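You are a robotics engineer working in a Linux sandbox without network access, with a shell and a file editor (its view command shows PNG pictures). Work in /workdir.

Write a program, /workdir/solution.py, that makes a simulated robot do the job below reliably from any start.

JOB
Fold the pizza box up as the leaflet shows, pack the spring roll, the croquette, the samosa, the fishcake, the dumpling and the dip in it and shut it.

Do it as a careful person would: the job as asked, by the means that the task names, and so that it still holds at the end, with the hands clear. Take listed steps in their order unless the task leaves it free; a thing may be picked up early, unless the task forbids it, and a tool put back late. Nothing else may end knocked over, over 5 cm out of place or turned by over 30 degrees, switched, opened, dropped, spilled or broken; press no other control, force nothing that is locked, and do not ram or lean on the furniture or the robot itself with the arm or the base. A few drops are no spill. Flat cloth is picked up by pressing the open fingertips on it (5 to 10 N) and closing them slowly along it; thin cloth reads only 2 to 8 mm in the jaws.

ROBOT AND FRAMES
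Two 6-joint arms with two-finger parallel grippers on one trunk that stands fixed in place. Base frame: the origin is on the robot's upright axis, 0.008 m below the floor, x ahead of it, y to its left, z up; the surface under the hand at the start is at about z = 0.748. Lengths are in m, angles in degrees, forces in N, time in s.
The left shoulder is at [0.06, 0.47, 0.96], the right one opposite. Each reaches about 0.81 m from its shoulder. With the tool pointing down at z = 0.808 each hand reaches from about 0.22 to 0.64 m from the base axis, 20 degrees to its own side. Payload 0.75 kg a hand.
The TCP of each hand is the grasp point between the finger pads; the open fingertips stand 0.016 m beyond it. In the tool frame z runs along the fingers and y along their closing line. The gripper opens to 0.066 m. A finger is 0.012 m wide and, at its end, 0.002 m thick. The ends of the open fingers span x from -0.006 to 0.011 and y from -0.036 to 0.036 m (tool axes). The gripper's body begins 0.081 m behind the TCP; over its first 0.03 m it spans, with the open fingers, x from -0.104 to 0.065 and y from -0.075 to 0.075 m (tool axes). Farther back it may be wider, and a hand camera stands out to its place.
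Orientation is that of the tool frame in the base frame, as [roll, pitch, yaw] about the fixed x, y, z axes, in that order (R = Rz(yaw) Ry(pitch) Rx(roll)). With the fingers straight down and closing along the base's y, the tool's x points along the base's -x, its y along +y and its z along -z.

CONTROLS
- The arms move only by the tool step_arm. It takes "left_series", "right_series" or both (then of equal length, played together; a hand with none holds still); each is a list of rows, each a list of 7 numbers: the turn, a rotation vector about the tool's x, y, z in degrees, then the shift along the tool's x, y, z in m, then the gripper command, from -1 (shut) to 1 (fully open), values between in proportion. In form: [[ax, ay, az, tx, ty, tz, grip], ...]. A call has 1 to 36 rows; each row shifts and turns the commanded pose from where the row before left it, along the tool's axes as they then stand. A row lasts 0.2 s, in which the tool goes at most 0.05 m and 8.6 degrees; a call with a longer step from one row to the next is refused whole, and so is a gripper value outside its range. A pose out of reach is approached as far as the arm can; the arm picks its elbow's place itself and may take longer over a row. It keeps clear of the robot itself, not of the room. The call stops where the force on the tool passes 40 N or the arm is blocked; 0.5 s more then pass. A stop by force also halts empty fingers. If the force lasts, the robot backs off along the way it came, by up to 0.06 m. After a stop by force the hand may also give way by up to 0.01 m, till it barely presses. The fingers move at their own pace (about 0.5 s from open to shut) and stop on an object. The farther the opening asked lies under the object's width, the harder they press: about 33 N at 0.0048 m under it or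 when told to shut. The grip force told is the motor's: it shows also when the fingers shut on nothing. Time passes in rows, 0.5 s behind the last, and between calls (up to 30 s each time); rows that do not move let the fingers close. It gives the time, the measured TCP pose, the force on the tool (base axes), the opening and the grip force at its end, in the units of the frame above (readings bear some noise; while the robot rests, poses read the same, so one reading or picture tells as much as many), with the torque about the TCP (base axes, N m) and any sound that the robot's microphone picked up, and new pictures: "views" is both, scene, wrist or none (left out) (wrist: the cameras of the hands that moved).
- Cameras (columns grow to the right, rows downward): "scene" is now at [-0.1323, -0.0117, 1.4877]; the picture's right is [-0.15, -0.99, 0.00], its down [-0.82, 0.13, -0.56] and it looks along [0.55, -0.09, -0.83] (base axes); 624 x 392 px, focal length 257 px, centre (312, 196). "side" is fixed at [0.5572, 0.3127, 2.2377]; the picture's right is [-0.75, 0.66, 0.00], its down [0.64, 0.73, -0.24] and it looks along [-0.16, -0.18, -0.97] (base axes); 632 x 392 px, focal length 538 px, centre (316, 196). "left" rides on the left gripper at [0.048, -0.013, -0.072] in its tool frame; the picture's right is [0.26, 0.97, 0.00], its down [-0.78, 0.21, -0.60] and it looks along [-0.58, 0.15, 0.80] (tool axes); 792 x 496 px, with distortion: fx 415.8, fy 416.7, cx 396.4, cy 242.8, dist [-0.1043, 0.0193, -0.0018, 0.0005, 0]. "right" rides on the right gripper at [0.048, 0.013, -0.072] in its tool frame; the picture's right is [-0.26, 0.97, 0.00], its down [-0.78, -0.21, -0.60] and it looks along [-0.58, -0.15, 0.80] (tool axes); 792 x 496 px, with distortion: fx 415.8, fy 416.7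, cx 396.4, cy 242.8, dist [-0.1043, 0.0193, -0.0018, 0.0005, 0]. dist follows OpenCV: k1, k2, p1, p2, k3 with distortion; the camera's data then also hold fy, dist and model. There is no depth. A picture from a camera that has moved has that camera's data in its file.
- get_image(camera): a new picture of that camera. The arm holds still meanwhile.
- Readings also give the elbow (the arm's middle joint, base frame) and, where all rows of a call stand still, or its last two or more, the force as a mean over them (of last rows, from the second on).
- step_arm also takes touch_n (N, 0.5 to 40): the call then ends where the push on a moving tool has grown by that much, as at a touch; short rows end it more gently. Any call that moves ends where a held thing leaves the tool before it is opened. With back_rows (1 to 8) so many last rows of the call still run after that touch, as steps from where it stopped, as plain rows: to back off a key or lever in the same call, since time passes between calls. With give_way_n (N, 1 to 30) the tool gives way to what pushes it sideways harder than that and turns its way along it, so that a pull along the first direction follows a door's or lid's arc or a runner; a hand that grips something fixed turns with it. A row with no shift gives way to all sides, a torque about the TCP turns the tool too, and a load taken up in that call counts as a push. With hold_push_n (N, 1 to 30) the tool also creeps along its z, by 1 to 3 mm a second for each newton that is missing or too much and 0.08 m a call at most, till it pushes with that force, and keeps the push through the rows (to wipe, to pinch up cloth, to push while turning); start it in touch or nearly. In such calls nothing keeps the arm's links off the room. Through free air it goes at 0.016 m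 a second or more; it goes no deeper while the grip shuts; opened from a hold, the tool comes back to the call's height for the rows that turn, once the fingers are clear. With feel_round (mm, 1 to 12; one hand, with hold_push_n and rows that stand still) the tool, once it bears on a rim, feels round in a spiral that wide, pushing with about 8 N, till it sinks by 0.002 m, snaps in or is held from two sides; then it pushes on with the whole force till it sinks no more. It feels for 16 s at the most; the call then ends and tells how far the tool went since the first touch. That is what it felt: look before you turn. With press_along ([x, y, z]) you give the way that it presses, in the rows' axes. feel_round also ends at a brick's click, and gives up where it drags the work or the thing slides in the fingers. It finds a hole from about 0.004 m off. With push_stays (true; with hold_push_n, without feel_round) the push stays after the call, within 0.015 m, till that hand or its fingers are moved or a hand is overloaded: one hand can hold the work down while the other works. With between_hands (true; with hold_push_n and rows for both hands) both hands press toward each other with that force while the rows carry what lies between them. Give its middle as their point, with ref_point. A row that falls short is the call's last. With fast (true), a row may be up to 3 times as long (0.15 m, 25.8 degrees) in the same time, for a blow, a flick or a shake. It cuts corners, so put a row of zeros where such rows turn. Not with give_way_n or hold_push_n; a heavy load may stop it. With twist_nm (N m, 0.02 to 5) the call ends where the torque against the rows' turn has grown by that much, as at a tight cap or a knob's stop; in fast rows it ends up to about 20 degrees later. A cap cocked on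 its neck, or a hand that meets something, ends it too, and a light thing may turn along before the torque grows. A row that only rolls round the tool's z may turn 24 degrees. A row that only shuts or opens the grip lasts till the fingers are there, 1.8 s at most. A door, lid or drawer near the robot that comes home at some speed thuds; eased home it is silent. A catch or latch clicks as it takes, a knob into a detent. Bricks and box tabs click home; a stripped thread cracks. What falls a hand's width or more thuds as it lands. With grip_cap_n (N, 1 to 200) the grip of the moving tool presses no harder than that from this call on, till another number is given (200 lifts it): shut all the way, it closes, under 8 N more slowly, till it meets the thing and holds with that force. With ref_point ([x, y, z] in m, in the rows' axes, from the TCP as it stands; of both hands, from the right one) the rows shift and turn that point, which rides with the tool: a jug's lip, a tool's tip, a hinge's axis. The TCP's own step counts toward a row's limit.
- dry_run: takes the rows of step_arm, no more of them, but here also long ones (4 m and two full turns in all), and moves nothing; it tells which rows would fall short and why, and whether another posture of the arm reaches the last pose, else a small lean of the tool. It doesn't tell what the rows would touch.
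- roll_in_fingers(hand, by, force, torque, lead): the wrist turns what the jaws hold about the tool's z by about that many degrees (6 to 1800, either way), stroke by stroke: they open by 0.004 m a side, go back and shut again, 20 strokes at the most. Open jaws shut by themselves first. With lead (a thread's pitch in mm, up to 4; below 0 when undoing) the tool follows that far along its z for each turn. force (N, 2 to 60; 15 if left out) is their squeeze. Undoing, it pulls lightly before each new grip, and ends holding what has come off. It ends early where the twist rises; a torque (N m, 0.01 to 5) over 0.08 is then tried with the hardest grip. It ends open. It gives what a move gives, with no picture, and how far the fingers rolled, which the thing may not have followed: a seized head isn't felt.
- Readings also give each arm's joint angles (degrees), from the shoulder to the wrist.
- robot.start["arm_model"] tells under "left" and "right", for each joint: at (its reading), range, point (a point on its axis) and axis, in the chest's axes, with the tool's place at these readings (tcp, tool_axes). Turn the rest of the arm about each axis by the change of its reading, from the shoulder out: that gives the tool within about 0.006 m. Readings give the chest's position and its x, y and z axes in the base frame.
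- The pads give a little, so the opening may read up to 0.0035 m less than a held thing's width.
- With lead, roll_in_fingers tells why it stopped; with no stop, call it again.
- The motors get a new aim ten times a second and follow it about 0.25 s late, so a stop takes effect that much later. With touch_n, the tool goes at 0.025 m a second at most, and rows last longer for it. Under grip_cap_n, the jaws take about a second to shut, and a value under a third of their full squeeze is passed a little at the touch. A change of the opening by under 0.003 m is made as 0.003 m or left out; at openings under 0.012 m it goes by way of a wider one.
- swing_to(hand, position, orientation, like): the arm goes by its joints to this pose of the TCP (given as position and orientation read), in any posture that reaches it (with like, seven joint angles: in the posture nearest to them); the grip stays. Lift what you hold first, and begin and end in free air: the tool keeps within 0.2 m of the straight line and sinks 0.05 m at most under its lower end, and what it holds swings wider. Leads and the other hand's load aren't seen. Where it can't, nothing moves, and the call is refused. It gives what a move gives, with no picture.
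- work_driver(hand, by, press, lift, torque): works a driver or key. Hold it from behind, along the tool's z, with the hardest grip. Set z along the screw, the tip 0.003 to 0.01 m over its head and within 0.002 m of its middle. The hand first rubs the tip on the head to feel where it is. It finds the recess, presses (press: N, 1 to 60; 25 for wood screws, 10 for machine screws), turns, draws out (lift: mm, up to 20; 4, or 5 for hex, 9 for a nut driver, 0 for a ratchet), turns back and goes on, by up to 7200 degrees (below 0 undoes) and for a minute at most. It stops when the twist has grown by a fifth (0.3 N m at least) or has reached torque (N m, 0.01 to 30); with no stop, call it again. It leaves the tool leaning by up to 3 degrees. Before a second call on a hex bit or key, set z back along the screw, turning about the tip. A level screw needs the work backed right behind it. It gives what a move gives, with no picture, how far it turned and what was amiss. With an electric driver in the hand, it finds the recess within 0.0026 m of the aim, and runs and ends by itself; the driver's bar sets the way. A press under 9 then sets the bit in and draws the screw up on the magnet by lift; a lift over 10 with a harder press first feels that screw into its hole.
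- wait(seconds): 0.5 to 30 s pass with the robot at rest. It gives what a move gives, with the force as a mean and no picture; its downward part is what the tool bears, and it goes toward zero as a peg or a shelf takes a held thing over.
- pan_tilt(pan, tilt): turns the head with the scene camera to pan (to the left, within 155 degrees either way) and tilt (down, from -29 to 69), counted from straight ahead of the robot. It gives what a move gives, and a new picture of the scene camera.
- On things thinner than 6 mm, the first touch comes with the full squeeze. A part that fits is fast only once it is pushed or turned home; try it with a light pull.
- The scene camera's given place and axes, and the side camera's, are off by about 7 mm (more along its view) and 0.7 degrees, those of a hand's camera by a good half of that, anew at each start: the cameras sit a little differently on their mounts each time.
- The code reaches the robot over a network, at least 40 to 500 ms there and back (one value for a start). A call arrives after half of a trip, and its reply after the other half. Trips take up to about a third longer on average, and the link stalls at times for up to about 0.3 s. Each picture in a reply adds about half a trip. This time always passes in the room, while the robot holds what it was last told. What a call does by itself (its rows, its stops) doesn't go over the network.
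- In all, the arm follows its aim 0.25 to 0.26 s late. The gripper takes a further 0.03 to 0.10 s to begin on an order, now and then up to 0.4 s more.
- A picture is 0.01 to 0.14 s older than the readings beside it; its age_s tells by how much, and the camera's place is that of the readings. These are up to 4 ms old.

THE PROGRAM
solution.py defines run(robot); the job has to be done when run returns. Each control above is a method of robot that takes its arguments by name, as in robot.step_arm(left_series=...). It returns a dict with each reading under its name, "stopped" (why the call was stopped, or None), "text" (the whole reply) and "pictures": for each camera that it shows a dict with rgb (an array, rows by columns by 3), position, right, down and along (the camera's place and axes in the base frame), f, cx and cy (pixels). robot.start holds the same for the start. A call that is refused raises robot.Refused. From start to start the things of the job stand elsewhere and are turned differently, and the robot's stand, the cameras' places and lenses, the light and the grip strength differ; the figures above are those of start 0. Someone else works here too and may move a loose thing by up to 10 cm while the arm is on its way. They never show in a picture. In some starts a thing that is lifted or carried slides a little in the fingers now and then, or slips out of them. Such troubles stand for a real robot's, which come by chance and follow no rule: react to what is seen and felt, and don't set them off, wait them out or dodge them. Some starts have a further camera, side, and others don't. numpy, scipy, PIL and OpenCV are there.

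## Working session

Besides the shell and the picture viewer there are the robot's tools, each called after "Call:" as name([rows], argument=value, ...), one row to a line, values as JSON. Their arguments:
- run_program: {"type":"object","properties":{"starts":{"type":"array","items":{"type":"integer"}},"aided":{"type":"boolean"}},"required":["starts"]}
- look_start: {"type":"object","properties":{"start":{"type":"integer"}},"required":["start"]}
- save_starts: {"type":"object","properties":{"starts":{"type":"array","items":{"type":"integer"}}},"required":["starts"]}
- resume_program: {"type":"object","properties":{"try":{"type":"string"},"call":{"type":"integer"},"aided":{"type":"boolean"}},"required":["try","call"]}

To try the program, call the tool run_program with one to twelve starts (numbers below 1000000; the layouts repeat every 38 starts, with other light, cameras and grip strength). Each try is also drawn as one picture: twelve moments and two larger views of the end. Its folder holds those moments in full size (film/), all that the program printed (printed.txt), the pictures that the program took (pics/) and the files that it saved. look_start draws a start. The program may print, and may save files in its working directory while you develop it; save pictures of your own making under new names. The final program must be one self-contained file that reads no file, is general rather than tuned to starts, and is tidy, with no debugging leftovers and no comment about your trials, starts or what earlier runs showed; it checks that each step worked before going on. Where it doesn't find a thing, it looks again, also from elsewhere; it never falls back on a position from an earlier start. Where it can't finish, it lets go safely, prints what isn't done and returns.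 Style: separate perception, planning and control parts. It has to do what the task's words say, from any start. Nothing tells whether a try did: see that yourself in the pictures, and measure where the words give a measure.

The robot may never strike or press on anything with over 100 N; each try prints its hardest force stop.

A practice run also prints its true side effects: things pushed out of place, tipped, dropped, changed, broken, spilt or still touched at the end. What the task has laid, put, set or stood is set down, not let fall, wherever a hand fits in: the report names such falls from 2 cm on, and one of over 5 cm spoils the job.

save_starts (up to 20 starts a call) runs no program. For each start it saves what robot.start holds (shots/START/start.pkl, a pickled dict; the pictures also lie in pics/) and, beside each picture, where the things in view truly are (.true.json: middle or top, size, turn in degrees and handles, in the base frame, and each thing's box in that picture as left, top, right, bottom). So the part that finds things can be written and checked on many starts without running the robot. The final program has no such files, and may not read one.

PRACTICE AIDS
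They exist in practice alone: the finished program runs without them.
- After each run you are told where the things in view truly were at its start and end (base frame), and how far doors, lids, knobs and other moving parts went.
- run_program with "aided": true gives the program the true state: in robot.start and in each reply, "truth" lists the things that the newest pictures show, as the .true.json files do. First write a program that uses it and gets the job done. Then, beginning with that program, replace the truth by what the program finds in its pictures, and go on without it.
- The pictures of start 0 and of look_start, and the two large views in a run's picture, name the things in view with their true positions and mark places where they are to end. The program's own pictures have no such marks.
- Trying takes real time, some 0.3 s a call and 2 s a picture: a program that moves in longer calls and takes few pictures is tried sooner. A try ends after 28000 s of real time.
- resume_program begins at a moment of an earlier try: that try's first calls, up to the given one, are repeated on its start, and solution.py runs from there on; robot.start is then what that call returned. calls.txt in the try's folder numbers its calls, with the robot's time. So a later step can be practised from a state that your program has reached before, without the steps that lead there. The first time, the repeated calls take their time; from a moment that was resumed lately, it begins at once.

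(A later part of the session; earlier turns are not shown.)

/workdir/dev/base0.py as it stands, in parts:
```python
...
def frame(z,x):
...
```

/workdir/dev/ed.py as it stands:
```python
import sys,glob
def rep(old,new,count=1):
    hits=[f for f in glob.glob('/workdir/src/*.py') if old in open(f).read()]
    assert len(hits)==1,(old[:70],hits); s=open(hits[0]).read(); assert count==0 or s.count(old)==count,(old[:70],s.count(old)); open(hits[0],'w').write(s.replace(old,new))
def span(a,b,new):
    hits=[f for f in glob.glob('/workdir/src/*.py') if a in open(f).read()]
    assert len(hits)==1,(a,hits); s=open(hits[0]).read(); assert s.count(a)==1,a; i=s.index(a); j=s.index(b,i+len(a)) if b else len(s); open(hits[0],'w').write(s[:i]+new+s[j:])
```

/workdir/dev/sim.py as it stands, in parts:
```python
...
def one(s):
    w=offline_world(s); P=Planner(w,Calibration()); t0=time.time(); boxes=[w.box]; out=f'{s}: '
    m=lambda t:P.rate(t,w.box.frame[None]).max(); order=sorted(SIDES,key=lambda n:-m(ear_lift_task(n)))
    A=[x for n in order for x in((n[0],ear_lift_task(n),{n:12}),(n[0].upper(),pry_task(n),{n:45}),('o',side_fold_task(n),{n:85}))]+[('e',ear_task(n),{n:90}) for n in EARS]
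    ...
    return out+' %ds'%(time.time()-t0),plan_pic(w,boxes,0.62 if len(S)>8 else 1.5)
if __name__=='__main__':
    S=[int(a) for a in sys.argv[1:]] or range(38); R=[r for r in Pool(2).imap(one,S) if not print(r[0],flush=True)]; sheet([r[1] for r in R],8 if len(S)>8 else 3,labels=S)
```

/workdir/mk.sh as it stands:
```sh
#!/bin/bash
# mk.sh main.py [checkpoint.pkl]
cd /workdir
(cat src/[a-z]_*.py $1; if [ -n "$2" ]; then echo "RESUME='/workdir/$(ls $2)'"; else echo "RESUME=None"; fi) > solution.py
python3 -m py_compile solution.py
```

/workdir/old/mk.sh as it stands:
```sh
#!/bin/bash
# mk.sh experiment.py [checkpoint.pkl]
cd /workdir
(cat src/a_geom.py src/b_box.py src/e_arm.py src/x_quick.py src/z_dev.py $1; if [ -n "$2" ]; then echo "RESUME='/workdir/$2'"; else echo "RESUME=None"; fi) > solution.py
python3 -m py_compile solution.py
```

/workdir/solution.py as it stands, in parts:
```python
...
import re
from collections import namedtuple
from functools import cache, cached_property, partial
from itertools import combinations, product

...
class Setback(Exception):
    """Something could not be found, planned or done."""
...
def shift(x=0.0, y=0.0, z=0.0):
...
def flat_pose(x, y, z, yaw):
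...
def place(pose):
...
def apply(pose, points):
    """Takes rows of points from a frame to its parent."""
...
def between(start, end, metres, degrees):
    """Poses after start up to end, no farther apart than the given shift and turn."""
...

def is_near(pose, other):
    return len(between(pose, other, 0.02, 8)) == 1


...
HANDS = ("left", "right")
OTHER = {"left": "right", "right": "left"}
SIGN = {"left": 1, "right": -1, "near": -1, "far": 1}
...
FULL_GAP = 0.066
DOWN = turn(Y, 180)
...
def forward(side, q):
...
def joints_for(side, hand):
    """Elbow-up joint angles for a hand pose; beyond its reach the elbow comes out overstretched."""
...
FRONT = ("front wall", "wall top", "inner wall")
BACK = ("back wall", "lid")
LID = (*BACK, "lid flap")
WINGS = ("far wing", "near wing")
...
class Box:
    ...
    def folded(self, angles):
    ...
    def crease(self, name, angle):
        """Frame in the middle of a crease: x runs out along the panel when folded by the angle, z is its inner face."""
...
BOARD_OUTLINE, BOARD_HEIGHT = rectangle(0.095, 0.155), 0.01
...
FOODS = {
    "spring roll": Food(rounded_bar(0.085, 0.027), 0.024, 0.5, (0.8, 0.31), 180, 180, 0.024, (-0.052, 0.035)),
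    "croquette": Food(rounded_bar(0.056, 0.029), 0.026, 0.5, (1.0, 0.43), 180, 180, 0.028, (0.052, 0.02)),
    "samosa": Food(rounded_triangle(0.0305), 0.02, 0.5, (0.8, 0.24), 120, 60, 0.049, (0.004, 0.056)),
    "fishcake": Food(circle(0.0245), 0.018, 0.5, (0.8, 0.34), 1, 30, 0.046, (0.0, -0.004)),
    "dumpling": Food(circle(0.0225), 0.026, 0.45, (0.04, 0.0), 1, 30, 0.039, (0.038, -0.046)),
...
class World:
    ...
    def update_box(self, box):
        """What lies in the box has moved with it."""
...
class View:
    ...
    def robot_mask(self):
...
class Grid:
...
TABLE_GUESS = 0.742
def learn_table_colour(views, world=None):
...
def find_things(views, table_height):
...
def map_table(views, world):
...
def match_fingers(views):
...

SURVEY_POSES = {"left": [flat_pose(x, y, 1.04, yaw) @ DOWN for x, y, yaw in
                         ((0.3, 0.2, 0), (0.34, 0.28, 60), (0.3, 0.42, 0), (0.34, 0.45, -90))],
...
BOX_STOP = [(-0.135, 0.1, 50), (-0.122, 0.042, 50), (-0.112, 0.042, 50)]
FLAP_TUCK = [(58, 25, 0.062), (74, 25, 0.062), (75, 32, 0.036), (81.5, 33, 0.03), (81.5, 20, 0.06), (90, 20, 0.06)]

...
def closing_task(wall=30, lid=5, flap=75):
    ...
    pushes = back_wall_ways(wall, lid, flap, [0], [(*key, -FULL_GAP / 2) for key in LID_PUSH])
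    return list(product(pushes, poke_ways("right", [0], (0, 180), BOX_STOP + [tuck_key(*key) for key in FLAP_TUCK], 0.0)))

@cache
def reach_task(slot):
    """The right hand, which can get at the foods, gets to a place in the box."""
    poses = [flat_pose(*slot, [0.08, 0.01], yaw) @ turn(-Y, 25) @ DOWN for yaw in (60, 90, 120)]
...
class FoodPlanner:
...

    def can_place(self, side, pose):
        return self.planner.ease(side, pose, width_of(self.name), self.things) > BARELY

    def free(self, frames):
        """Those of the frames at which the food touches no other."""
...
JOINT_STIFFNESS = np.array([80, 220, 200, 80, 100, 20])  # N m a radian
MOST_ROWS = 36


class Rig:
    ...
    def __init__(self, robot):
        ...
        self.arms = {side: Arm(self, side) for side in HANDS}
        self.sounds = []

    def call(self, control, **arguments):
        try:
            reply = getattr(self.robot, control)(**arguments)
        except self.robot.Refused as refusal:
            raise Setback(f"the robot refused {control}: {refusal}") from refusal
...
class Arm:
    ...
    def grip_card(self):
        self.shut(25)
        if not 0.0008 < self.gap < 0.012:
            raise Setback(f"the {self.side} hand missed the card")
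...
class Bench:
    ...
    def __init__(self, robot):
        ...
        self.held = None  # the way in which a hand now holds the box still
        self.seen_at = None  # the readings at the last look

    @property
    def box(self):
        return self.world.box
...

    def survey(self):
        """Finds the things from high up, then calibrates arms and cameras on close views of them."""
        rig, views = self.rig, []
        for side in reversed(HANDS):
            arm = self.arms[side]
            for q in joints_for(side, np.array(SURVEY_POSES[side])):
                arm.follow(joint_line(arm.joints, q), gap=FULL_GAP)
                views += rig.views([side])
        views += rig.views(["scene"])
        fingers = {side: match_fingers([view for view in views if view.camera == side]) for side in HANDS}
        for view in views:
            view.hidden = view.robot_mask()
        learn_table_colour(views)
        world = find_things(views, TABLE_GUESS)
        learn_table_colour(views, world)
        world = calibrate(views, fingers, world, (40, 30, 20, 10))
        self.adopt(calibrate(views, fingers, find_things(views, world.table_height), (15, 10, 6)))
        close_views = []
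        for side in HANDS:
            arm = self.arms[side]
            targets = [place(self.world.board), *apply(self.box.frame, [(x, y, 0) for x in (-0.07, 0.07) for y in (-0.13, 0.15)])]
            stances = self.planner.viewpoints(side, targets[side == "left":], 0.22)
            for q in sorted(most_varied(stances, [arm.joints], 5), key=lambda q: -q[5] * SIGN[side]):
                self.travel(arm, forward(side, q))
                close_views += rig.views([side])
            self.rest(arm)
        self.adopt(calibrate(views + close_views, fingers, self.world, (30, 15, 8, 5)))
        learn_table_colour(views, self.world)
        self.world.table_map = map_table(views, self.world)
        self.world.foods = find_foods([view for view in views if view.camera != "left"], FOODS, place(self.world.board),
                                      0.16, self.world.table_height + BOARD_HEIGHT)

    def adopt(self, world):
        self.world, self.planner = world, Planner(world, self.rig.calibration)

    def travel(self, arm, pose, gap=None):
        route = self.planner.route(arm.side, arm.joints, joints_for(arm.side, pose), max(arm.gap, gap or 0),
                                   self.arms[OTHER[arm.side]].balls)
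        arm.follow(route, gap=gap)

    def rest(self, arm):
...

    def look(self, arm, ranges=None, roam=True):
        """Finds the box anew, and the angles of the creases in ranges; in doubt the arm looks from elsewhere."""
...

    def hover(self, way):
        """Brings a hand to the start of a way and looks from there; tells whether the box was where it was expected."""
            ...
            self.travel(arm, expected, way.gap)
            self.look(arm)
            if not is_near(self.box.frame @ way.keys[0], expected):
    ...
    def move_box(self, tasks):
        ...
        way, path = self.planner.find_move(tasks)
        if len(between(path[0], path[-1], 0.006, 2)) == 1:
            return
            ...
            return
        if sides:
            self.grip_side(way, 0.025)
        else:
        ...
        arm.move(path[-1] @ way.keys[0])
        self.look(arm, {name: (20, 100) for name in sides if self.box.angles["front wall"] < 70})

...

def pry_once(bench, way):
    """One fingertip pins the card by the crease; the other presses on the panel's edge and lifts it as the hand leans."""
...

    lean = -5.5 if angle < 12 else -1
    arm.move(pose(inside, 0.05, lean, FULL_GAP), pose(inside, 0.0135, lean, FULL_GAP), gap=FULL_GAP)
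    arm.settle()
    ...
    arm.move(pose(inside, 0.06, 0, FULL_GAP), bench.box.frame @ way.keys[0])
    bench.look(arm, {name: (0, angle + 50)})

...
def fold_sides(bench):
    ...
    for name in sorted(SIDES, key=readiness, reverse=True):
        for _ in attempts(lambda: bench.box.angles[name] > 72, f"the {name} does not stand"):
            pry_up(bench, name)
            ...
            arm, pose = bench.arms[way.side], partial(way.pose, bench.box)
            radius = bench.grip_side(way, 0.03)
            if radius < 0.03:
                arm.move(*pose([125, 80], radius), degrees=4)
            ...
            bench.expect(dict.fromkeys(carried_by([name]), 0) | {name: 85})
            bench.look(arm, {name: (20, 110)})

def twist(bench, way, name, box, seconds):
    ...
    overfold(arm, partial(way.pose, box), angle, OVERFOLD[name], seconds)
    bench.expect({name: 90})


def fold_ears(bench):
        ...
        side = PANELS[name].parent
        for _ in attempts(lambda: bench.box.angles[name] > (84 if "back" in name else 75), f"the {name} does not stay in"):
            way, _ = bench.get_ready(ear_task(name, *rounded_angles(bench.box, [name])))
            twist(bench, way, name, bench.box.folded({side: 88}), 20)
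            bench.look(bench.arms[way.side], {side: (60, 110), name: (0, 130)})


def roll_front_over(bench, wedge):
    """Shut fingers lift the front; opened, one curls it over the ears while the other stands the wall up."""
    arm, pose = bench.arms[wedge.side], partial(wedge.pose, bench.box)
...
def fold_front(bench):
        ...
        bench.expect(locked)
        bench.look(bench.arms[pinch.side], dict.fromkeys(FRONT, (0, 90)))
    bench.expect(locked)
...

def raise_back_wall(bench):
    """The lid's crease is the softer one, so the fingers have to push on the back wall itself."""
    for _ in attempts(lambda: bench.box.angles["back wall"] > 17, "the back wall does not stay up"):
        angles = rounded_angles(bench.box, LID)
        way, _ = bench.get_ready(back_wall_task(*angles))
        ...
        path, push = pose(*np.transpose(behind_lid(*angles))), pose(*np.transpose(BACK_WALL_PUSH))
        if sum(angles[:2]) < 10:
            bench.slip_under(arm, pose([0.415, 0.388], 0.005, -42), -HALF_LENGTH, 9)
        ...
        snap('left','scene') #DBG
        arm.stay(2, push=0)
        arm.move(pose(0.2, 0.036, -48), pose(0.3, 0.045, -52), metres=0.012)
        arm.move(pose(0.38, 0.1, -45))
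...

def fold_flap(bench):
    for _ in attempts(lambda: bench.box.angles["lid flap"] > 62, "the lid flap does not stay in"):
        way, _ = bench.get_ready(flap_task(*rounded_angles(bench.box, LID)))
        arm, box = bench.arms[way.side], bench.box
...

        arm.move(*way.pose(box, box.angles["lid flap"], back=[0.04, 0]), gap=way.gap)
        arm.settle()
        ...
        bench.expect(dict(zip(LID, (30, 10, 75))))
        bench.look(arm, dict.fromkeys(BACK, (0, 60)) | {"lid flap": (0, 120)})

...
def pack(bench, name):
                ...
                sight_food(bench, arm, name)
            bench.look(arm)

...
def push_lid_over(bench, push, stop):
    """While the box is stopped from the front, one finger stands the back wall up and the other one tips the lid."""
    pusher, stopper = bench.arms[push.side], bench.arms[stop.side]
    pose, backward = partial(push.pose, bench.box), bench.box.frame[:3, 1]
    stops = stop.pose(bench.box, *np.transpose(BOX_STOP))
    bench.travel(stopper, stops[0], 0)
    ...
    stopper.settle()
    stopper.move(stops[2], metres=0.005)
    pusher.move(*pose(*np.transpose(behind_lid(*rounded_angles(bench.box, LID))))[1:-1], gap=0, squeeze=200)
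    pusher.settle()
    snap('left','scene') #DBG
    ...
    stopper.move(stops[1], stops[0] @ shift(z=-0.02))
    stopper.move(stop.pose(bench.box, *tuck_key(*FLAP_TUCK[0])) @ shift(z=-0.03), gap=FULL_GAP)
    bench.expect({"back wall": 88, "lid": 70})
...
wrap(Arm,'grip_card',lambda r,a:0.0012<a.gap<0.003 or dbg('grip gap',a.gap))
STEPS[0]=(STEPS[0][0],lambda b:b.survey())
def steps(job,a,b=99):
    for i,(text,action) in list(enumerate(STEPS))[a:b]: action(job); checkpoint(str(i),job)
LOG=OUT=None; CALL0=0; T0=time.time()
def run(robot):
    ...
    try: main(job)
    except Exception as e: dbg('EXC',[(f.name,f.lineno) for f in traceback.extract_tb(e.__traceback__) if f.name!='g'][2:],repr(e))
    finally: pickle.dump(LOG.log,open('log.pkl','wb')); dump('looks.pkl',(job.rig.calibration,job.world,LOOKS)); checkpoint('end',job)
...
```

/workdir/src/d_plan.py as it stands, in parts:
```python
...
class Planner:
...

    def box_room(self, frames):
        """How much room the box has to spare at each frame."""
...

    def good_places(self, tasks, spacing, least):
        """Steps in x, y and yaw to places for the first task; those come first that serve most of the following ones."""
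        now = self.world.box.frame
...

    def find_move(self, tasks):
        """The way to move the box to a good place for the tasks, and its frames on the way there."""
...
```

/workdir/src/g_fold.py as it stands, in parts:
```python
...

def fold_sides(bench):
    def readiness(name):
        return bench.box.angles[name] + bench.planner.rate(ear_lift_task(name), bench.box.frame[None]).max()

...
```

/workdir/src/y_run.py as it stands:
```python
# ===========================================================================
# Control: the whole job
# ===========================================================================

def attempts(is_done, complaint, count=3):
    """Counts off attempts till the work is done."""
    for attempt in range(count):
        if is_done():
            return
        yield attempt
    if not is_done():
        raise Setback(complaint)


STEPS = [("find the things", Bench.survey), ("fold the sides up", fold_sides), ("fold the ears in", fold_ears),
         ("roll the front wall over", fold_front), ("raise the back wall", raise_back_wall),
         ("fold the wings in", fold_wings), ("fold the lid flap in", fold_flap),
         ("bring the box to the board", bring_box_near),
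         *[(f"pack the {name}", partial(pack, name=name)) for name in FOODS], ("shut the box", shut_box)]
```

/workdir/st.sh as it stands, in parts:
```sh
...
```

View /tmp/m.png

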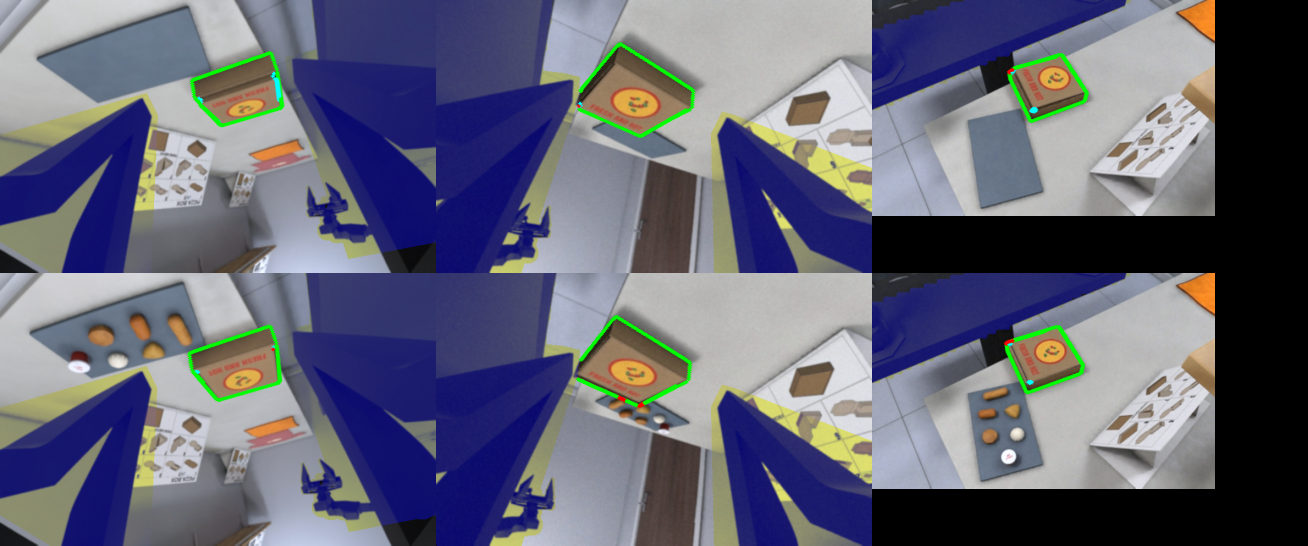

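```bash
cd /workdir && cp -r src old/src_079 && cat > /tmp/e.py <<'EOF'
exec(open('/workdir/dev/ed.py').read())
# --- bench: doubt, survey, recovery
rep('''        self.seen_at = None  # the readings at the last look
''','''        self.seen_at = None  # the readings at the last look
        self.doubt = {}  # for the creases that were worked since that look, the ranges in which their angles lie
        self.surveys = 0
''')
span('''    def survey(self):''','''    def adopt(self, world):''','''    def survey(self):
        """Finds the things from high up, then calibrates arms and cameras on close views of them."""
        views = self.high_views()
        fingers = {side: match_fingers([view for view in views if view.camera == side]) for side in HANDS}
        for view in views:
            view.hidden = view.robot_mask()
        learn_table_colour(views)
        world = find_things(views, TABLE_GUESS)
        learn_table_colour(views, world)
        world = calibrate(views, fingers, world, (40, 30, 20, 10))
        self.adopt(calibrate(views, fingers, find_things(views, world.table_height), (15, 10, 6)))
        self.adopt(calibrate(views + self.close_views(), fingers, self.world, (30, 15, 8, 5)))
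        learn_table_colour(views, self.world)
        self.world.table_map = map_table(views, self.world)
        self.world.foods = find_foods([view for view in views if view.camera != "left"], FOODS, place(self.world.board),
                                      0.16, self.world.table_height + BOARD_HEIGHT)
        surveyed = self.box.frame
        self.look(self.arms["left"])
        if not is_near(surveyed, self.box.frame, 0.012, 4):
            raise Setback("the blank does not lie where it was first seen")

    def high_views(self):
        """Views over the whole table, each time from somewhat other places."""
        views = []
        for side in reversed(HANDS):
            arm = self.arms[side]
            self.rig.calibration.offsets[side] = np.zeros(6)
            for q in joints_for(side, survey_poses(side, self.surveys)):
                arm.follow(joint_line(arm.joints, q), gap=FULL_GAP)
                views += self.rig.views([side])
        self.surveys += 1
        return views + self.rig.views(["scene"])

    def close_views(self):
        views = []
        targets = [place(self.world.board), *apply(self.box.frame, [(x, y, 0) for x in (-0.07, 0.07) for y in (-0.13, 0.15)])]
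        for side, arm in self.arms.items():
            stances = self.planner.viewpoints(side, targets[side == "left":], 0.22)
            for q in sorted(most_varied(stances, [arm.joints], 5), key=lambda q: -q[5] * SIGN[side]):
                self.travel(arm, forward(side, q))
                views += self.rig.views([side])
            self.rest(arm)
        return views

''')
span('''SURVEY_POSES = {''','''

# ===========================================================================
# Planning: the ways''','''def survey_poses(side, variant):
    spots = {"left": [(0.3, 0.2, 0), (0.34, 0.28, 60), (0.3, 0.42, 0), (0.34, 0.45, -90)],
             "right": [(0.26, -0.16, 0), (0.29, -0.35, 40), (0.39, -0.36, 90)]}
    x, y, yaw = np.transpose(spots[side])
    return flat_pose(x, y, 1.04 + 0.012 * variant, yaw + 6 * variant) @ DOWN
''')
rep('''def is_near(pose, other):
    return len(between(pose, other, 0.02, 8)) == 1''','''def is_near(pose, other, metres=0.02, degrees=8):
    return len(between(pose, other, metres, degrees)) == 1''')
rep('''if len(between(path[0], path[-1], 0.006, 2)) == 1:''','''if is_near(path[0], path[-1], 0.006, 2):''')
span('''    def look(self, arm, ranges=None, roam=True):''','''    def hover(self, way):''','''    def look(self, arm, roam=True):
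        """Finds the box anew, and the angles of the creases in doubt; if need be, the arm looks from elsewhere."""
        views, stances = self.rig.views([arm.side, OTHER[arm.side], "scene"]), [arm.joints]
        while True:
            try:
                self.world.update_box(track_box(views, self.world, self.doubt))
                self.seen_at, self.doubt = self.rig.reply, {}
                return
            except Setback:
                targets = [place(self.box.crease(name, 0)) for name in self.doubt] or [place(self.box.frame)]
                fresh = most_varied(self.planner.viewpoints(arm.side, targets, 0.28), stances, 1)
                if not roam or not fresh or len(stances) > 3:
                    raise
            stances += fresh
            self.travel(arm, forward(arm.side, stances[-1]), FULL_GAP)
            views = self.rig.views([arm.side, "scene"]) + [view for view in views if view.camera in HANDS]

    def stand_back(self, arm):
        """Rests the arms and looks. Rough angles from the head camera first let them find their way round the box."""
        self.world.box = search_angles(self.rig.views(["scene"]), self.box, self.doubt)
        self.rest(arm)
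        self.rest(self.arms[OTHER[arm.side]] if self.held is None else arm)
        self.look(arm)

    def let_go(self):
        """Both hands stop pushing, open a little and draw back from whatever they touch; the one that holds goes last."""
        for arm in sorted(self.arms.values(), key=lambda arm: arm.force.any()):
            with suppress(Setback):
                arm.let_go(arm.gap + 0.02 * (arm.gap > EMPTY_GAP))
                if self.world and place(arm.aim)[2] < self.world.table_height + 0.27:
                    arm.back_off(0.03)
                    arm.back_off(0.04)
        self.held = None

''')
rep('''        self.look(arm, {name: (20, 100) for name in sides if self.box.angles["front wall"] < 70})''','''        self.look(arm)''')
rep('''        if sides:
            self.grip_side(way, 0.025)''','''        self.doubt = {name: (20, 100) for name in sides if self.box.angles["front wall"] < 70}
        if sides:
            self.grip_side(way, 0.025)''')
rep('''if not 0.0008 < self.gap < 0.012:''','''if not EMPTY_GAP < self.gap < 0.012:''')
rep('''MOST_ROWS = 36
''','''MOST_ROWS = 36
EMPTY_GAP = 0.0008  # jaws that read less than this hold nothing
''')
rep('''from collections import namedtuple
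''','''from collections import namedtuple
from contextlib import suppress
''')
rep('''        self.sounds = []
''','')
rep('''            reply = getattr(self.robot, control)(**arguments)
''','''            return getattr(self.robot, control)(**arguments)
''')
rep('''        self.sounds += re.findall(r"\\w+", reply.get("heard", ""))
        return reply
''','')
span('''    def can_place(self''','''    def free(self''','')
# --- folds
rep('''    lean = -5.5 if angle < 12 else -1
''','''    bench.doubt = {name: (0, angle + 50)}
    lean = -5.5 if angle < 12 else -1
''')
rep('''    bench.look(arm, {name: (0, angle + 50)})''','''    bench.look(arm)''')
rep('''        for _ in attempts(lambda: bench.box.angles[name] > 72, f"the {name} does not stand"):''','''        for _ in bends(bench, name, 72):''')
rep('''            radius = bench.grip_side(way, 0.03)
''','''            bench.doubt = {name: (20, 110)}
            radius = bench.grip_side(way, 0.03)
''')
rep('''            bench.look(arm, {name: (20, 110)})''','''            bench.look(arm)''')
rep('''        for _ in attempts(lambda: bench.box.angles[name] > (84 if "back" in name else 75), f"the {name} does not stay in"):''','''        for _ in bends(bench, name, 84 if "back" in name else 75):''')
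rep('''            twist(bench, way, name, bench.box.folded({side: 88}), 20)
            bench.look(bench.arms[way.side], {side: (60, 110), name: (0, 130)})
''','''            bench.doubt = {side: (60, 110), name: (0, 130)}
            twist(bench, way, name, bench.box.folded({side: 88}), 20)
''')
rep('''    bench.expect({name: 90})
''','''    bench.expect({name: 90})
    bench.look(arm)
''')
rep('''        roll_front_over(bench, wedge)
''','''        bench.doubt = dict.fromkeys(FRONT, (0, 90))
        roll_front_over(bench, wedge)
''')
rep('''bench.look(bench.arms[pinch.side], dict.fromkeys(FRONT, (0, 90)))''','''bench.look(bench.arms[pinch.side])''')
rep('''def pry_once(bench, way):''','''def attempts(is_done, complaint, count=3):
    """Counts off attempts till the work is done."""
    for attempt in range(count):
        if is_done():
            return
        yield attempt
    if not is_done():
        raise Setback(complaint)


def bends(bench, name, wanted):
    """Counts off attempts till a crease keeps the wanted angle; after repeated ones a little less will do."""
    for allowance in 0, 0, 3:
        if bench.box.angles[name] > wanted - allowance:
            return
        yield allowance
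    if bench.box.angles[name] < wanted - 10:
        raise Setback(f"the {name} does not stay folded")


def pry_once(bench, way):''')
# --- lid
span('''def raise_back_wall(bench):''','''        angles = rounded_angles(bench.box, LID)''','''def leave_lid(bench, way):
    """The hand behind the back wall goes out from under the lid, which sinks after it."""
    arm, pose = bench.arms[way.side], partial(way.pose, bench.box)
    arm.stay(2, push=0)
    arm.move(pose(0.2, 0.036, -48), pose(0.3, 0.045, -52), metres=0.012, gap=0)
    arm.move(pose(0.38, 0.1, -45))
    bench.expect({"back wall": 40, "lid": 20})
    bench.stand_back(arm)


def raise_back_wall(bench):
    """The lid's crease is the softer one, so the fingers have to push on the back wall itself."""
    for _ in bends(bench, "back wall", 17):
''')
rep('''        if sum(angles[:2]) < 10:''','''        bench.doubt = dict.fromkeys(BACK, (0, 70))
        if sum(angles[:2]) < 10:''')
span('''        arm.stay(2, push=0)
        arm.move(pose(0.2, 0.036, -48)''','''def fold_flap(bench):''','''        leave_lid(bench, way)


def fold_wings(bench):
    for name in WINGS:
        for _ in bends(bench, name, 86):
            raise_back_wall(bench)
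            way, _ = bench.get_ready(wing_task(name, *rounded_angles(bench.box, (*BACK, name))))
            bench.doubt = near_present(bench.box, BACK, 16) | {name: (0, 130)}
            twist(bench, way, name, bench.box, 30)


''')
rep('''    for _ in attempts(lambda: bench.box.angles["lid flap"] > 62, "the lid flap does not stay in"):
''','''    for _ in bends(bench, "lid flap", 62):
        raise_back_wall(bench)
''')
rep('''        arm.move(*way.pose(box, box.angles["lid flap"], back''','''        bench.doubt = dict.fromkeys(BACK, (0, 60)) | {"lid flap": (0, 120)}
        arm.move(*way.pose(box, box.angles["lid flap"], back''')
rep('''bench.look(arm, dict.fromkeys(BACK, (0, 60)) | {"lid flap": (0, 120)})''','''bench.look(arm)''')
# --- shutting
rep('''(81.5, 33, 0.03), (81.5, 20, 0.06), (90, 20, 0.06)]''','''(81.5, 33, 0.03), (82, 15, 0.032), (83, 15, 0.06)]
LID_HOME = (90, 20, 0.06)''')
rep('''    return list(product(pushes, poke_ways("right", [0], (0, 180), BOX_STOP + [tuck_key(*key) for key in FLAP_TUCK], 0.0)))''',
'''    tucks = [tuck_key(*key) for key in (*FLAP_TUCK, LID_HOME)]
    return list(product(pushes, poke_ways("right", [0], (0, 180), BOX_STOP + tucks, 0.0)))''')
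span('''    stopper.move(stop.pose(bench.box, *tuck_key(*FLAP_TUCK[0])) @ shift(z=-0.03), gap=FULL_GAP)''',None,'''    if pusher.lag < 0.012:
        stopper.move(stop.pose(bench.box, *tuck_key(*FLAP_TUCK[0])) @ shift(z=-0.03), gap=FULL_GAP)
        bench.expect({"back wall": 90, "lid": 64})
        bench.doubt = {"lid": (25, 80)}
        bench.look(stopper, roam=False)
        if bench.box.angles["lid"] > 50:
            return True
    pusher.move(path[1], path[0], degrees=4)
    bench.doubt = dict.fromkeys(BACK, (0, 70)) | dict.fromkeys((*WINGS, "lid flap"), (40, 110))
    leave_lid(bench, push)
    return False


def tuck_flap(bench, way):
    """One finger brings the lid down while the other keeps the flap inside the front wall."""
    arm = bench.arms[way.side]
    for i, (lid, lean, gap) in enumerate(FLAP_TUCK):
        arm.move(*[way.pose(bench.box, *tuck_key(lid, lean, gap))] * 3, gap=gap, squeeze=200, metres=0.005, degrees=3)
        if i == 0:
            arm.settle()
        snap('right','scene') #DBG


def press_lid_home(bench, way):
    arm = bench.arms[way.side]
    arm.move(way.pose(bench.box, *tuck_key(*LID_HOME)), metres=0.005, degrees=3, gap=LID_HOME[2])
    arm.press(-6 * Z, arm.finger_toward(Z))
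    bench.rig.wait(30)
    snap('right','scene') #DBG
    arm.stay(2, push=0)
    arm.back_off(0.09, metres=0.008)


def lid_opening(box):
    return 180 - sum(box.angles[name] for name in BACK)


def shut_box(bench):
    for _ in attempts(lambda: lid_opening(bench.box) < 3.3, "the lid does not stay shut"):
        ranges = {"back wall": (40, 92), "lid": (20, 96)}
        if lid_opening(bench.box) < 12:  # the flap is still inside
            stop, = bench.get_ready(lid_press_task())
            bench.doubt = ranges
            press_lid_home(bench, stop)
        else:
            push, stop = bench.get_ready(closing_task(*rounded_angles(bench.box, LID)))
            if not push_lid_over(bench, push, stop):
                fold_wings(bench)
                bring_box_near(bench)
                continue
            bench.doubt = ranges
            tuck_flap(bench, stop)
            press_lid_home(bench, stop)
            bench.arms[push.side].back_off(0.08, metres=0.01)
        bench.expect(dict.fromkeys(LID + WINGS, 90))
        bench.stand_back(bench.arms[stop.side])


''')
rep('''    """While the box is stopped from the front, one finger stands the back wall up and the other one tips the lid."""''',
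'''    """While the box is stopped from the front, one finger stands the back wall up and the other one tips the lid.

    Tells whether the wings went in; if not, the lid is let back.
    """''')
rep('''    stopper.move(stops[2], metres=0.005)
''','''    stopper.move(stops[2], metres=0.005)
    bench.doubt = dict.fromkeys(BACK, (0, 70))
''')
rep('''@cache
def reach_task(slot):''','''@cache
def lid_press_task():
    return [(way,) for way in poke_ways("right", [0], (0, 180), [tuck_key(*FLAP_TUCK[0]), tuck_key(*LID_HOME)], FULL_GAP)]


@cache
def reach_task(slot):''')
open('/workdir/src/y_run.py','w').write('''# ===========================================================================
# Control: the whole job
# ===========================================================================

STEPS = [("find the things", Bench.survey), ("fold the sides up", fold_sides), ("fold the ears in", fold_ears),
         ("roll the front wall over", fold_front), ("raise the back wall", raise_back_wall),
         ("fold the wings in", fold_wings), ("fold the lid flap in", fold_flap),
         ("bring the box to the board", bring_box_near),
         *[(f"pack the {name}", partial(pack, name=name)) for name in FOODS], ("shut the box", shut_box)]


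def see_through(bench, text, step):
    """Does a step; after a setback the hands let go, look again and try anew. Tells whether the step got done."""
    for looker in None, "left", "right", "left":
        try:
            if looker and bench.world:
                if step is Bench.survey:
                    bench.rest_arms()
                else:
                    bench.stand_back(bench.arms[looker])
            step(bench)
            return True
        except (Setback, ValueError) as setback:
            print(f"Trying to {text}: {setback}")
            exc(setback) #DBG
            bench.let_go()
    return False


def run(robot):
    bench = Bench(robot)
    for done, (text, step) in enumerate(STEPS):
        if not see_through(bench, text, step):
            with suppress(Setback):
                bench.rest_arms()
            print("Not done: " + "; ".join(text for text, _ in STEPS[done:]))
            return
    print("The box is folded, packed and shut.")
''')
rep('''        self.rest(arm)
        self.rest(self.arms[OTHER[arm.side]] if self.held is None else arm)
        self.look(arm)
''','''        self.rest(arm)
        if self.held is None:
            self.rest_arms()
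        self.look(arm)
''')
rep('''    def look(self, arm, roam=True):''','''    def rest_arms(self):
        for arm in self.arms.values() if self.world else ():
            self.rest(arm)

    def look(self, arm, roam=True):''')
rep('''            if looker and bench.world:
                if step is Bench.survey:
                    bench.rest_arms()
                else:
                    bench.stand_back(bench.arms[looker])
''','''            if step is Bench.survey:
                bench.rest_arms()
            elif looker:
                bench.stand_back(bench.arms[looker])
''')
# harness
rep('''STEPS[0]=(STEPS[0][0],lambda b:b.survey())
def steps(job,a,b=99):
    for i,(text,action) in list(enumerate(STEPS))[a:b]: action(job); checkpoint(str(i),job)
''','''STEPS[0]=(STEPS[0][0],Bench.survey)
def exc(e): dbg('EXC',[(f.name,f.lineno) for f in traceback.extract_tb(e.__traceback__) if f.name not in('g','run','main','steps','see_through')],repr(e))
def steps(job,a,b=99):
    for i,(text,action) in list(enumerate(STEPS))[a:b]:
        if not see_through(job,text,action): dbg('GAVE UP',text); job.rest_arms(); return
        checkpoint(str(i),job); save(job)
def save(job): pickle.dump(LOG.log,open('log.pkl','wb')); dump('looks.pkl',(job.rig.calibration,job.world,LOOKS))
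''')
span('''    except Exception as e: dbg('EXC',[(f.name,f.lineno) for f in traceback.extract_tb(e.__traceback__) if f.name!='g']''',None,'''    except Exception as e: exc(e)
    finally: save(job); checkpoint('end',job)
''')
EOF
python3 /tmp/e.py && ./st.sh 0 14 && python3 -m pyflakes solution.py 2>/dev/null | head; cat /tmp/sim.txt
```

```text
(no output)
```

```bash
cd /workdir && pkill -f dev/sim.py; dmesg 2>/dev/null | tail -3 | cut -c1-200; cat > /tmp/t.py <<'EOF'
import sys,resource; sys.argv=['x']
src=open('/workdir/dev/sim.py').read().replace("if __name__=='__main__':","if 0:")
exec(src); S=[0]
resource.setrlimit(resource.RLIMIT_AS,(2500<<20,2500<<20))
import cProfile,pstats
p=cProfile.Profile(); p.enable(); print(one(0)[0]); p.disable(); pstats.Stats(p).sort_stats('cumtime').print_stats(14); print(resource.getrusage(0).ru_maxrss)
EOF
OMP_NUM_THREADS=1 python3 /tmp/t.py 2>&1 | tail -32 | cut -c1-170
```

```text
Traceback (most recent call last):
  File "/tmp/t.py", line 6, in <module>
    p=cProfile.Profile(); p.enable(); print(one(0)[0]); p.disable(); pstats.Stats(p).sort_stats('cumtime').print_stats(14); print(resource.getrusage(0).ru_maxrss)
                                            ~~~^^^
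  File "<string>", line 25, in one
  File "<string>", line 9, in move
  File "/workdir/src/z_dev.py", line 59, in g
    try: r=f(*a,**k)
           ~^^^^^^^^
  File "/workdir/src/d_plan.py", line 421, in find_move
    for step, timing in product(self.good_places(tasks, spacing, least + 0.1), timings):
                                ~~~~~~~~~~~~~~~~^^^^^^^^^^^^^^^^^^^^^^^^^^^^^
  File "/workdir/src/d_plan.py", line 405, in good_places
    room = self.box_room(frames)
  File "/workdir/src/d_plan.py", line 394, in box_room
    return np.min([self.card_room(outline) - 0.012, self.on_map(1, outline).min(-1) - 0.012,
                   ~~~~~~~~~~~~~~^^^^^^^^^
  File "/workdir/src/d_plan.py", line 358, in card_room
    return np.min([solid.distance(points).min(-1) for solid in solids], axis=0)
                   ~~~~~~~~~~~~~~^^^^^^^^
  File "/workdir/src/a_geom.py", line 150, in distance
    return self.heights(points).max(0)
           ~~~~~~~~~~~~^^^^^^^^
  File "/workdir/src/a_geom.py", line 146, in heights
    flat = self.planes[:, :3] @ points.reshape(-1, 3).T + self.planes[:, 3:]
           ~~~~~~~~~~~~~~~~~~~~~~~~~~~~~~~~~~~~~~~~~~~~~^~~~~~~~~~~~~~~~~~~~
numpy._core._exceptions._ArrayMemoryError: Unable to allocate 1.14 GiB for an array with shape (7, 21868000) and data type float64
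```

```bash
cd /workdir && cat > /tmp/e.py <<'EOF'
exec(open('/workdir/dev/ed.py').read())
span('''        room = self.box_room(frames)
        merit = np.where(room > 0''','''    def find_move(self''','''        scores += np.concatenate([self.place_scores(tasks, frames[i:i + 1000], least) for i in range(0, len(frames), 1000)])
        return steps[np.argsort(-scores)[:min(np.isfinite(scores).sum(), 100)]]

''')
rep('''    def good_places(self, tasks, spacing, least):
        """Steps in x, y and yaw to places for the first task; those come first that serve most of the following ones."""''','''    def place_scores(self, tasks, frames, least):
        """A place has to serve the first task, and is the better the more of the following ones it serves too."""
        room, scores = self.box_room(frames), 0
        merit = np.where(room > 0, 0.5 + room / 0.02, -1)
        for rank, task in enumerate(tasks):
            able = merit > least
            if able.any():
                merit[able] = np.minimum(merit[able], self.rate(task, frames[able]).max(0))
            scores += np.where(merit > least, np.minimum(merit, 0.7) * (1 if rank else 3), 0 if rank else -np.inf)
        return scores

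    def good_places(self, tasks, spacing, least):
        """Steps in x, y and yaw to places for the tasks, the best and nearest first."""''')
EOF
python3 /tmp/e.py; OMP_NUM_THREADS=1 python3 /tmp/t.py 2>&1 | tail -28 | cut -c1-170
```

```text
0: fFo [39,19,4] nNo [36,21,-8] eeee [36,21,0] RLwwf [34,7,0] {r15r21r33r15r15r0}C 13s
         4112509 function calls (4092454 primitive calls) in 13.779 seconds

   Ordered by: cumulative time
   List reduced from 307 to 14 due to restriction <14>

   ncalls  tottime  percall  cumtime  percall filename:lineno(function)
        1    0.001    0.001   13.779   13.779 <string>:3(one)
        4    0.000    0.000   12.771    3.193 <string>:8(move)
        4    0.000    0.000   12.771    3.193 /workdir/src/z_dev.py:58(g)
        4    0.002    0.000   12.771    3.193 /workdir/src/d_plan.py:419(find_move)
        5    0.002    0.000   12.113    2.423 /workdir/src/d_plan.py:408(good_places)
      130    0.024    0.000   12.091    0.093 /workdir/src/d_plan.py:397(place_scores)
      160    0.020    0.000    7.906    0.049 /workdir/src/d_plan.py:387(box_room)
    62373    0.197    0.000    6.672    0.000 /workdir/src/a_geom.py:149(distance)
      724    0.018    0.000    5.603    0.008 /workdir/src/d_plan.py:355(card_room)
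      242    0.039    0.000    5.375    0.022 /workdir/src/d_plan.py:375(rate)
     6467    0.181    0.000    5.267    0.001 /workdir/src/d_plan.py:360(way_ease)
    62373    4.645    0.000    4.692    0.000 /workdir/src/a_geom.py:144(heights)
     4313    0.076    0.000    3.257    0.001 /workdir/src/d_plan.py:345(ease)
   190843    2.351    0.000    2.351    0.000 {method 'reduce' of 'numpy.ufunc' objects}


217056
```

```bash
cd /workdir && OMP_NUM_THREADS=1 timeout 570 python3 dev/sim.py 2>&1 | tee /tmp/sim.txt
```

```text
0: fFo [39,19,4] nNo [36,21,-8] eeee [36,21,0] RLwwf [34,7,0] {r15r21r33r15r15r0}C 13s
1: fFo [37,42,-20] nNo [34,24,0] eeee [35,24,0] RL2w2w2f2 [33,9,-8] {r25r25r25r15r15r0}C 17s
2: nNo [39,29,-8] fFoeeeeR [41,22,-8] Lwwf [38,6,-8] {r15r25r25r15r15r0}C 10s
3: nNofFoe [39,21,0] eeeRLwwf [36,6,0] {r25r29r33r15r15r0}C 8s
4: fFon2N1oe [34,2,-16] eeeRLwwf{r15r15r15r0r0r0}C 2s
5: fFo [43,29,0] nNo [39,27,-8] eeeeR [39,22,0] Lwwf [34,14,0] {l15r15~l0r15~l0r25r25r15}C 10s
6: fFonNo [39,26,-8] eeeeR [39,22,0] Lwwf [36,12,0] {r33r0>l15r0>l15l25r25r15}C 11s
7: fFo [41,36,-24] nNoeee [40,25,-8] eRLwwf [33,19,-8] {r15>l0r0>l0r0>l0r0>l0l15l15}C 8s
8: nNo [38,20,8] fFoeeeeRLw [38,20,0] wf [35,6,-8] {r15r21r33r15r0r15}C 9s
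9: fFo [39,20,-8] nN2oeeeeRLwwf [33,7,-8] {r15r21r33r15r0r0}C 4s
10: fF [29,25,8] o [40,29,8] nNo [38,29,-8] eeeeR [39,22,0] Lwwf [36,14,8] {l0l28l33r33r0>l0r15}C 8s
11: nNo [39,27,-16] fFoeeee [43,20,-8] RLwwf [35,6,-8] {r15r25r33r15r0r0}C 7s
12: nNo [35,26,0] fFoeeeeRL2w2w2f2 [36,15,8] {l25r0>l15l25r0>l15l33r15}C 5s
13: nNo [35,24,16] fFo [39,26,-8] eeeeR2 [39,22,0] Lwwf [36,14,8] {r33r0>l0r0>l0l25r0>l0r15}C 11s
14: fFo [43,24,-8] nNoeeee [40,27,-8] R [40,22,0] Lwwf [34,16,0] {l15l33l15r33l25r15}C 11s
15: nN [50,21,40] ofFo [53,25,-48] eee [51,25,-8] e [50,20,-40] R [49,16,0] Lwwf [44,9,-16] {l21l31l33r25r15r15}C 13s
16: fFo [41,35,-32] nNoeee [38,20,0] eRLwwf [34,7,0] {r15r21r33r15r15r0}C 8s
17: f1Fo [43,19,0] nNoe [38,20,0] eeeRLwwf [34,7,0] {r15r21r33r15r15r0}C 7s
18: nNo [35,25,0] fFoeeeeRL2w2w2f2 [33,7,-16] {r15r15r33r15r0r0}C 4s
19: fFo [44,25,-8] nNoeeeeR [40,21,-8] Lwwf [33,7,-8] {r28~l0r21r25r15r0r0}C 11s
20:  SLIDE[30,29,-13] fFo [43,32,0] nNo [40,27,-8] eeee [36,30,-4] R [39,22,0] Lwwf [35,19,-8] {l0l28l25r0>l0r0>l0r25}C 14s
21: f SLIDE[36,11,-10] Fo [43,19,0] nNoe [36,19,0] eeeRLwwf [34,7,0] {r29r21r33r15r15r0}C 7s
22: nNo [36,27,0] fFoeeeeR [38,24,0] Lwwf [36,7,0] {r15r29r33r15r15r0}C 10s
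23: nNo [36,26,0] fFoeeeeR [39,22,0] Lwwf [39,6,-8] {r25r33r25r15r15r15}C 10s
24: nNo [35,25,0] fFoeeeeRL2w2w2f2 [34,7,0] {r21~l0r21r33r15r15r0}C 7s
25:  SLIDE[38,40,-7] n0<FAIL>N-1o [35,19,8] fFoee [36,21,0] eeRLwwf [33,9,-16] {r25r25r25r15r0r0}C 7s
26: nNo [39,29,-8] fFoeeeeR [39,22,-8] Lwwf [34,7,-8] {r15r21r25r15r0r0}C 10s
27: fFo [38,31,16] nN1o [35,25,0] eeeeR2 [39,24,8] Lwwf [36,12,-8] {r33r15~l0r15~l0r25r15r15}C 10s
28: nNo [36,26,0] fFoeeeeR [38,24,0] Lwwf [36,6,0] {r15r21r25r15r15r0}C 11s
29: nNo [35,25,0] fFoeeeeRL2w2w2f2 [36,6,0] {r28~l0r21r25r15r15r0}C 8s
30: fFo [39,9,16] nNoe [38,20,0] eeeRLwwf [34,7,0] {r15r21r33r15r15r25}C 10s
31: nNo [36,26,0] fFoeeeeR [39,22,0] Lwwf [43,2,0] {r15r29r25r15r15r0}C 14s
32: fFonNoe [39,22,0] eeeRLwwf [35,6,0] {r15r21r25r15r15r15}C 6s
33: fFo [45,26,-16] nNoeeeeR2 [44,20,-8] Lwwf [33,7,-8] {r15r21r25r15r0r0}C 11s
34: fFo [41,24,0] nNoeeeeRLwwf [34,7,0] {r15r21r33r15r15r0}C 6s
35: fFo [41,22,-8] nNoeeeeRLwwf [33,7,-8] {r15r21r33r15r0r0}C 7s
36: nNo [38,20,8] fFoeeeeRLw [39,20,0] wf [36,6,0] {r15r29r33r15r15r0}C 10s
37: fF1o [43,32,0] nNo [38,29,-8] eeeeR [39,22,0] Lwwf [38,15,0] {r21>l0l21r0>l0l15l25l15}C 9s
```

```bash
cd /workdir && rm -f /tmp/m.png; OMP_NUM_THREADS=1 python3 dev/sim.py 25 20 15; cat dev/why.py
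```

```text
25:  SLIDE[38,40,-7] n0<FAIL>N-1o [35,19,8] fFoee [36,21,0] eeRLwwf [33,9,-16] {r25r25r25r15r0r0}C 7s
20:  SLIDE[30,29,-13] fFo [43,32,0] nNo [40,27,-8] eeee [36,30,-4] R [39,22,0] Lwwf [35,19,-8] {l0l28l25r0>l0r0>l0r25}C 14s
15: nN [50,21,40] ofFo [53,25,-48] eee [51,25,-8] e [50,20,-40] R [49,16,0] Lwwf [44,9,-16] {l21l31l33r25r15r15}C 11s
exec(open('/workdir/dev/lib.py').read())
def why(P,way,F):
    poses=F@way.keys; q=joints_for(way.side,poses); m=np.minimum(q-JOINT_LOW,JOINT_HIGH-q); k,j=np.unravel_index(m.argmin(),m.shape); r=[(m.min()/10,'q%d@%d'%(j+1,k))]; balls=arm_balls(way.side,q,way.gap)
    if abs(np.diff(q,axis=0)).max()>170: r.append((-1,'wrap'))
    for n,(s,mg) in zip(['leaf','board']+list(P.world.foods)+['plat','lb','lb2','rb','rb2'],P.things()+[(s,0.016) for s in ROBOT_BODY]):
        d=(s.distance(balls)-BALL_RADII)[:,:(-6 if mg==0.016 else None)]-mg; k,j=np.unravel_index(d.argmin(),d.shape); r.append((d.min()/0.02,'%s@%d,b%d'%(n,k,j)))
    if len(way.footing): r.append(((P.on_map(0,apply(F,way.footing)).min()-0.006)/0.02,'foot'))
    if len(way.sweep): r.append(((P.card_room(apply(F,way.sweep))-0.004)/0.015,'sweep'))
    return sorted(r)
def explain(P,task,frames,n=2):
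    room=P.box_room(frames); frames=frames[room>0]; print(len(frames),'frames'); frames=frames[::max(1,len(frames)//150)]; R=[]
    for F in frames:
        W={w:why(P,w,F) for w in set().union(*task)}
        o=max(task,key=lambda o:min(W[w][0] for w in o)); R.append((min(W[w][0][0] for w in o),mm(place(F)[:2]),round(yaw_of(F)),[(wayname(w),['%.1f %s'%x for x in W[w][:3] if x[0]<0.5]) for w in o]))
    for r in sorted(R,key=lambda r:-r[0])[:n]: print(*r[1:])
def grid(w,yaws=range(-48,49,8)):
    x,y,yaw=np.reshape(np.meshgrid(np.arange(0.3,0.55,0.012),np.arange(0.1,0.4,0.0125),yaws),(3,-1)); return flat_pose(x,y,w.box.frame[2,3],yaw)
```

View /tmp/m.png

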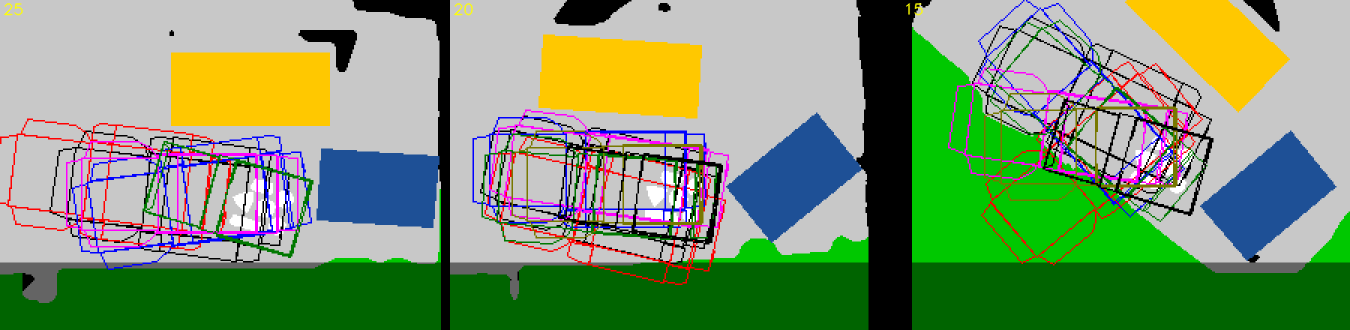

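```bash
cd /workdir && cat > /tmp/e.py <<'EOF'
exec(open('/workdir/dev/ed.py').read())
span('''def fold_sides(bench):''','''        for _ in bends(bench, name, 72):''','''def fold_sides(bench):
    for name in bench.planner.sides_in_order():
''')
rep('''    def box_room(self, frames):''','''    def sides_in_order(self):
        """The side that is begun or easier to get at comes first; the far one if the blank has to be moved anyway."""
        def readiness(name):
            merits = [self.rate(task(name), box.frame[None]).max() for task in (ear_lift_task, pry_task)]
            return box.angles[name] // 7 + max(min(merits), EASILY + 0.01 * (name == "far side"))

        box = self.world.box
        return sorted(SIDES, key=readiness, reverse=True)

    def box_room(self, frames):''')
s=open('/workdir/dev/sim.py').read().replace("order=sorted(SIDES,key=lambda n:-m(ear_lift_task(n)))","order=P.sides_in_order()"); open('/workdir/dev/sim.py','w').write(s)
EOF
python3 /tmp/e.py; OMP_NUM_THREADS=1 python3 dev/sim.py 25 21 17 4 37 20; ./st.sh 0 14
```

```text
25:  SLIDE[30,25,-7] fFo [41,35,-24] nNoeee [36,21,0] eRLwwf [33,9,-16] {r25r25r25r15r0r0}C 7s
21: f SLIDE[36,11,-10] Fo [43,19,0] nNoe [36,19,0] eeeRLwwf [34,7,0] {r29r21r33r15r15r0}C 7s
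17: f1Fo [43,19,0] nNoe [38,20,0] eeeRLwwf [34,7,0] {r15r21r33r15r15r0}C 7s
4: fFon2N1oe [34,2,-16] eeeRLwwf{r15r15r15r0r0r0}C 2s
37: fF1o [43,32,0] nNo [38,29,-8] eeeeR [39,22,0] Lwwf [38,15,0] {r21>l0l21r0>l0l15l25l15}C 9s
20:  SLIDE[30,29,-13] fFo [43,32,0] nNo [40,27,-8] eeee [36,30,-4] R [39,22,0] Lwwf [35,19,-8] {l0l28l25r0>l0r0>l0r25}C 14s
```

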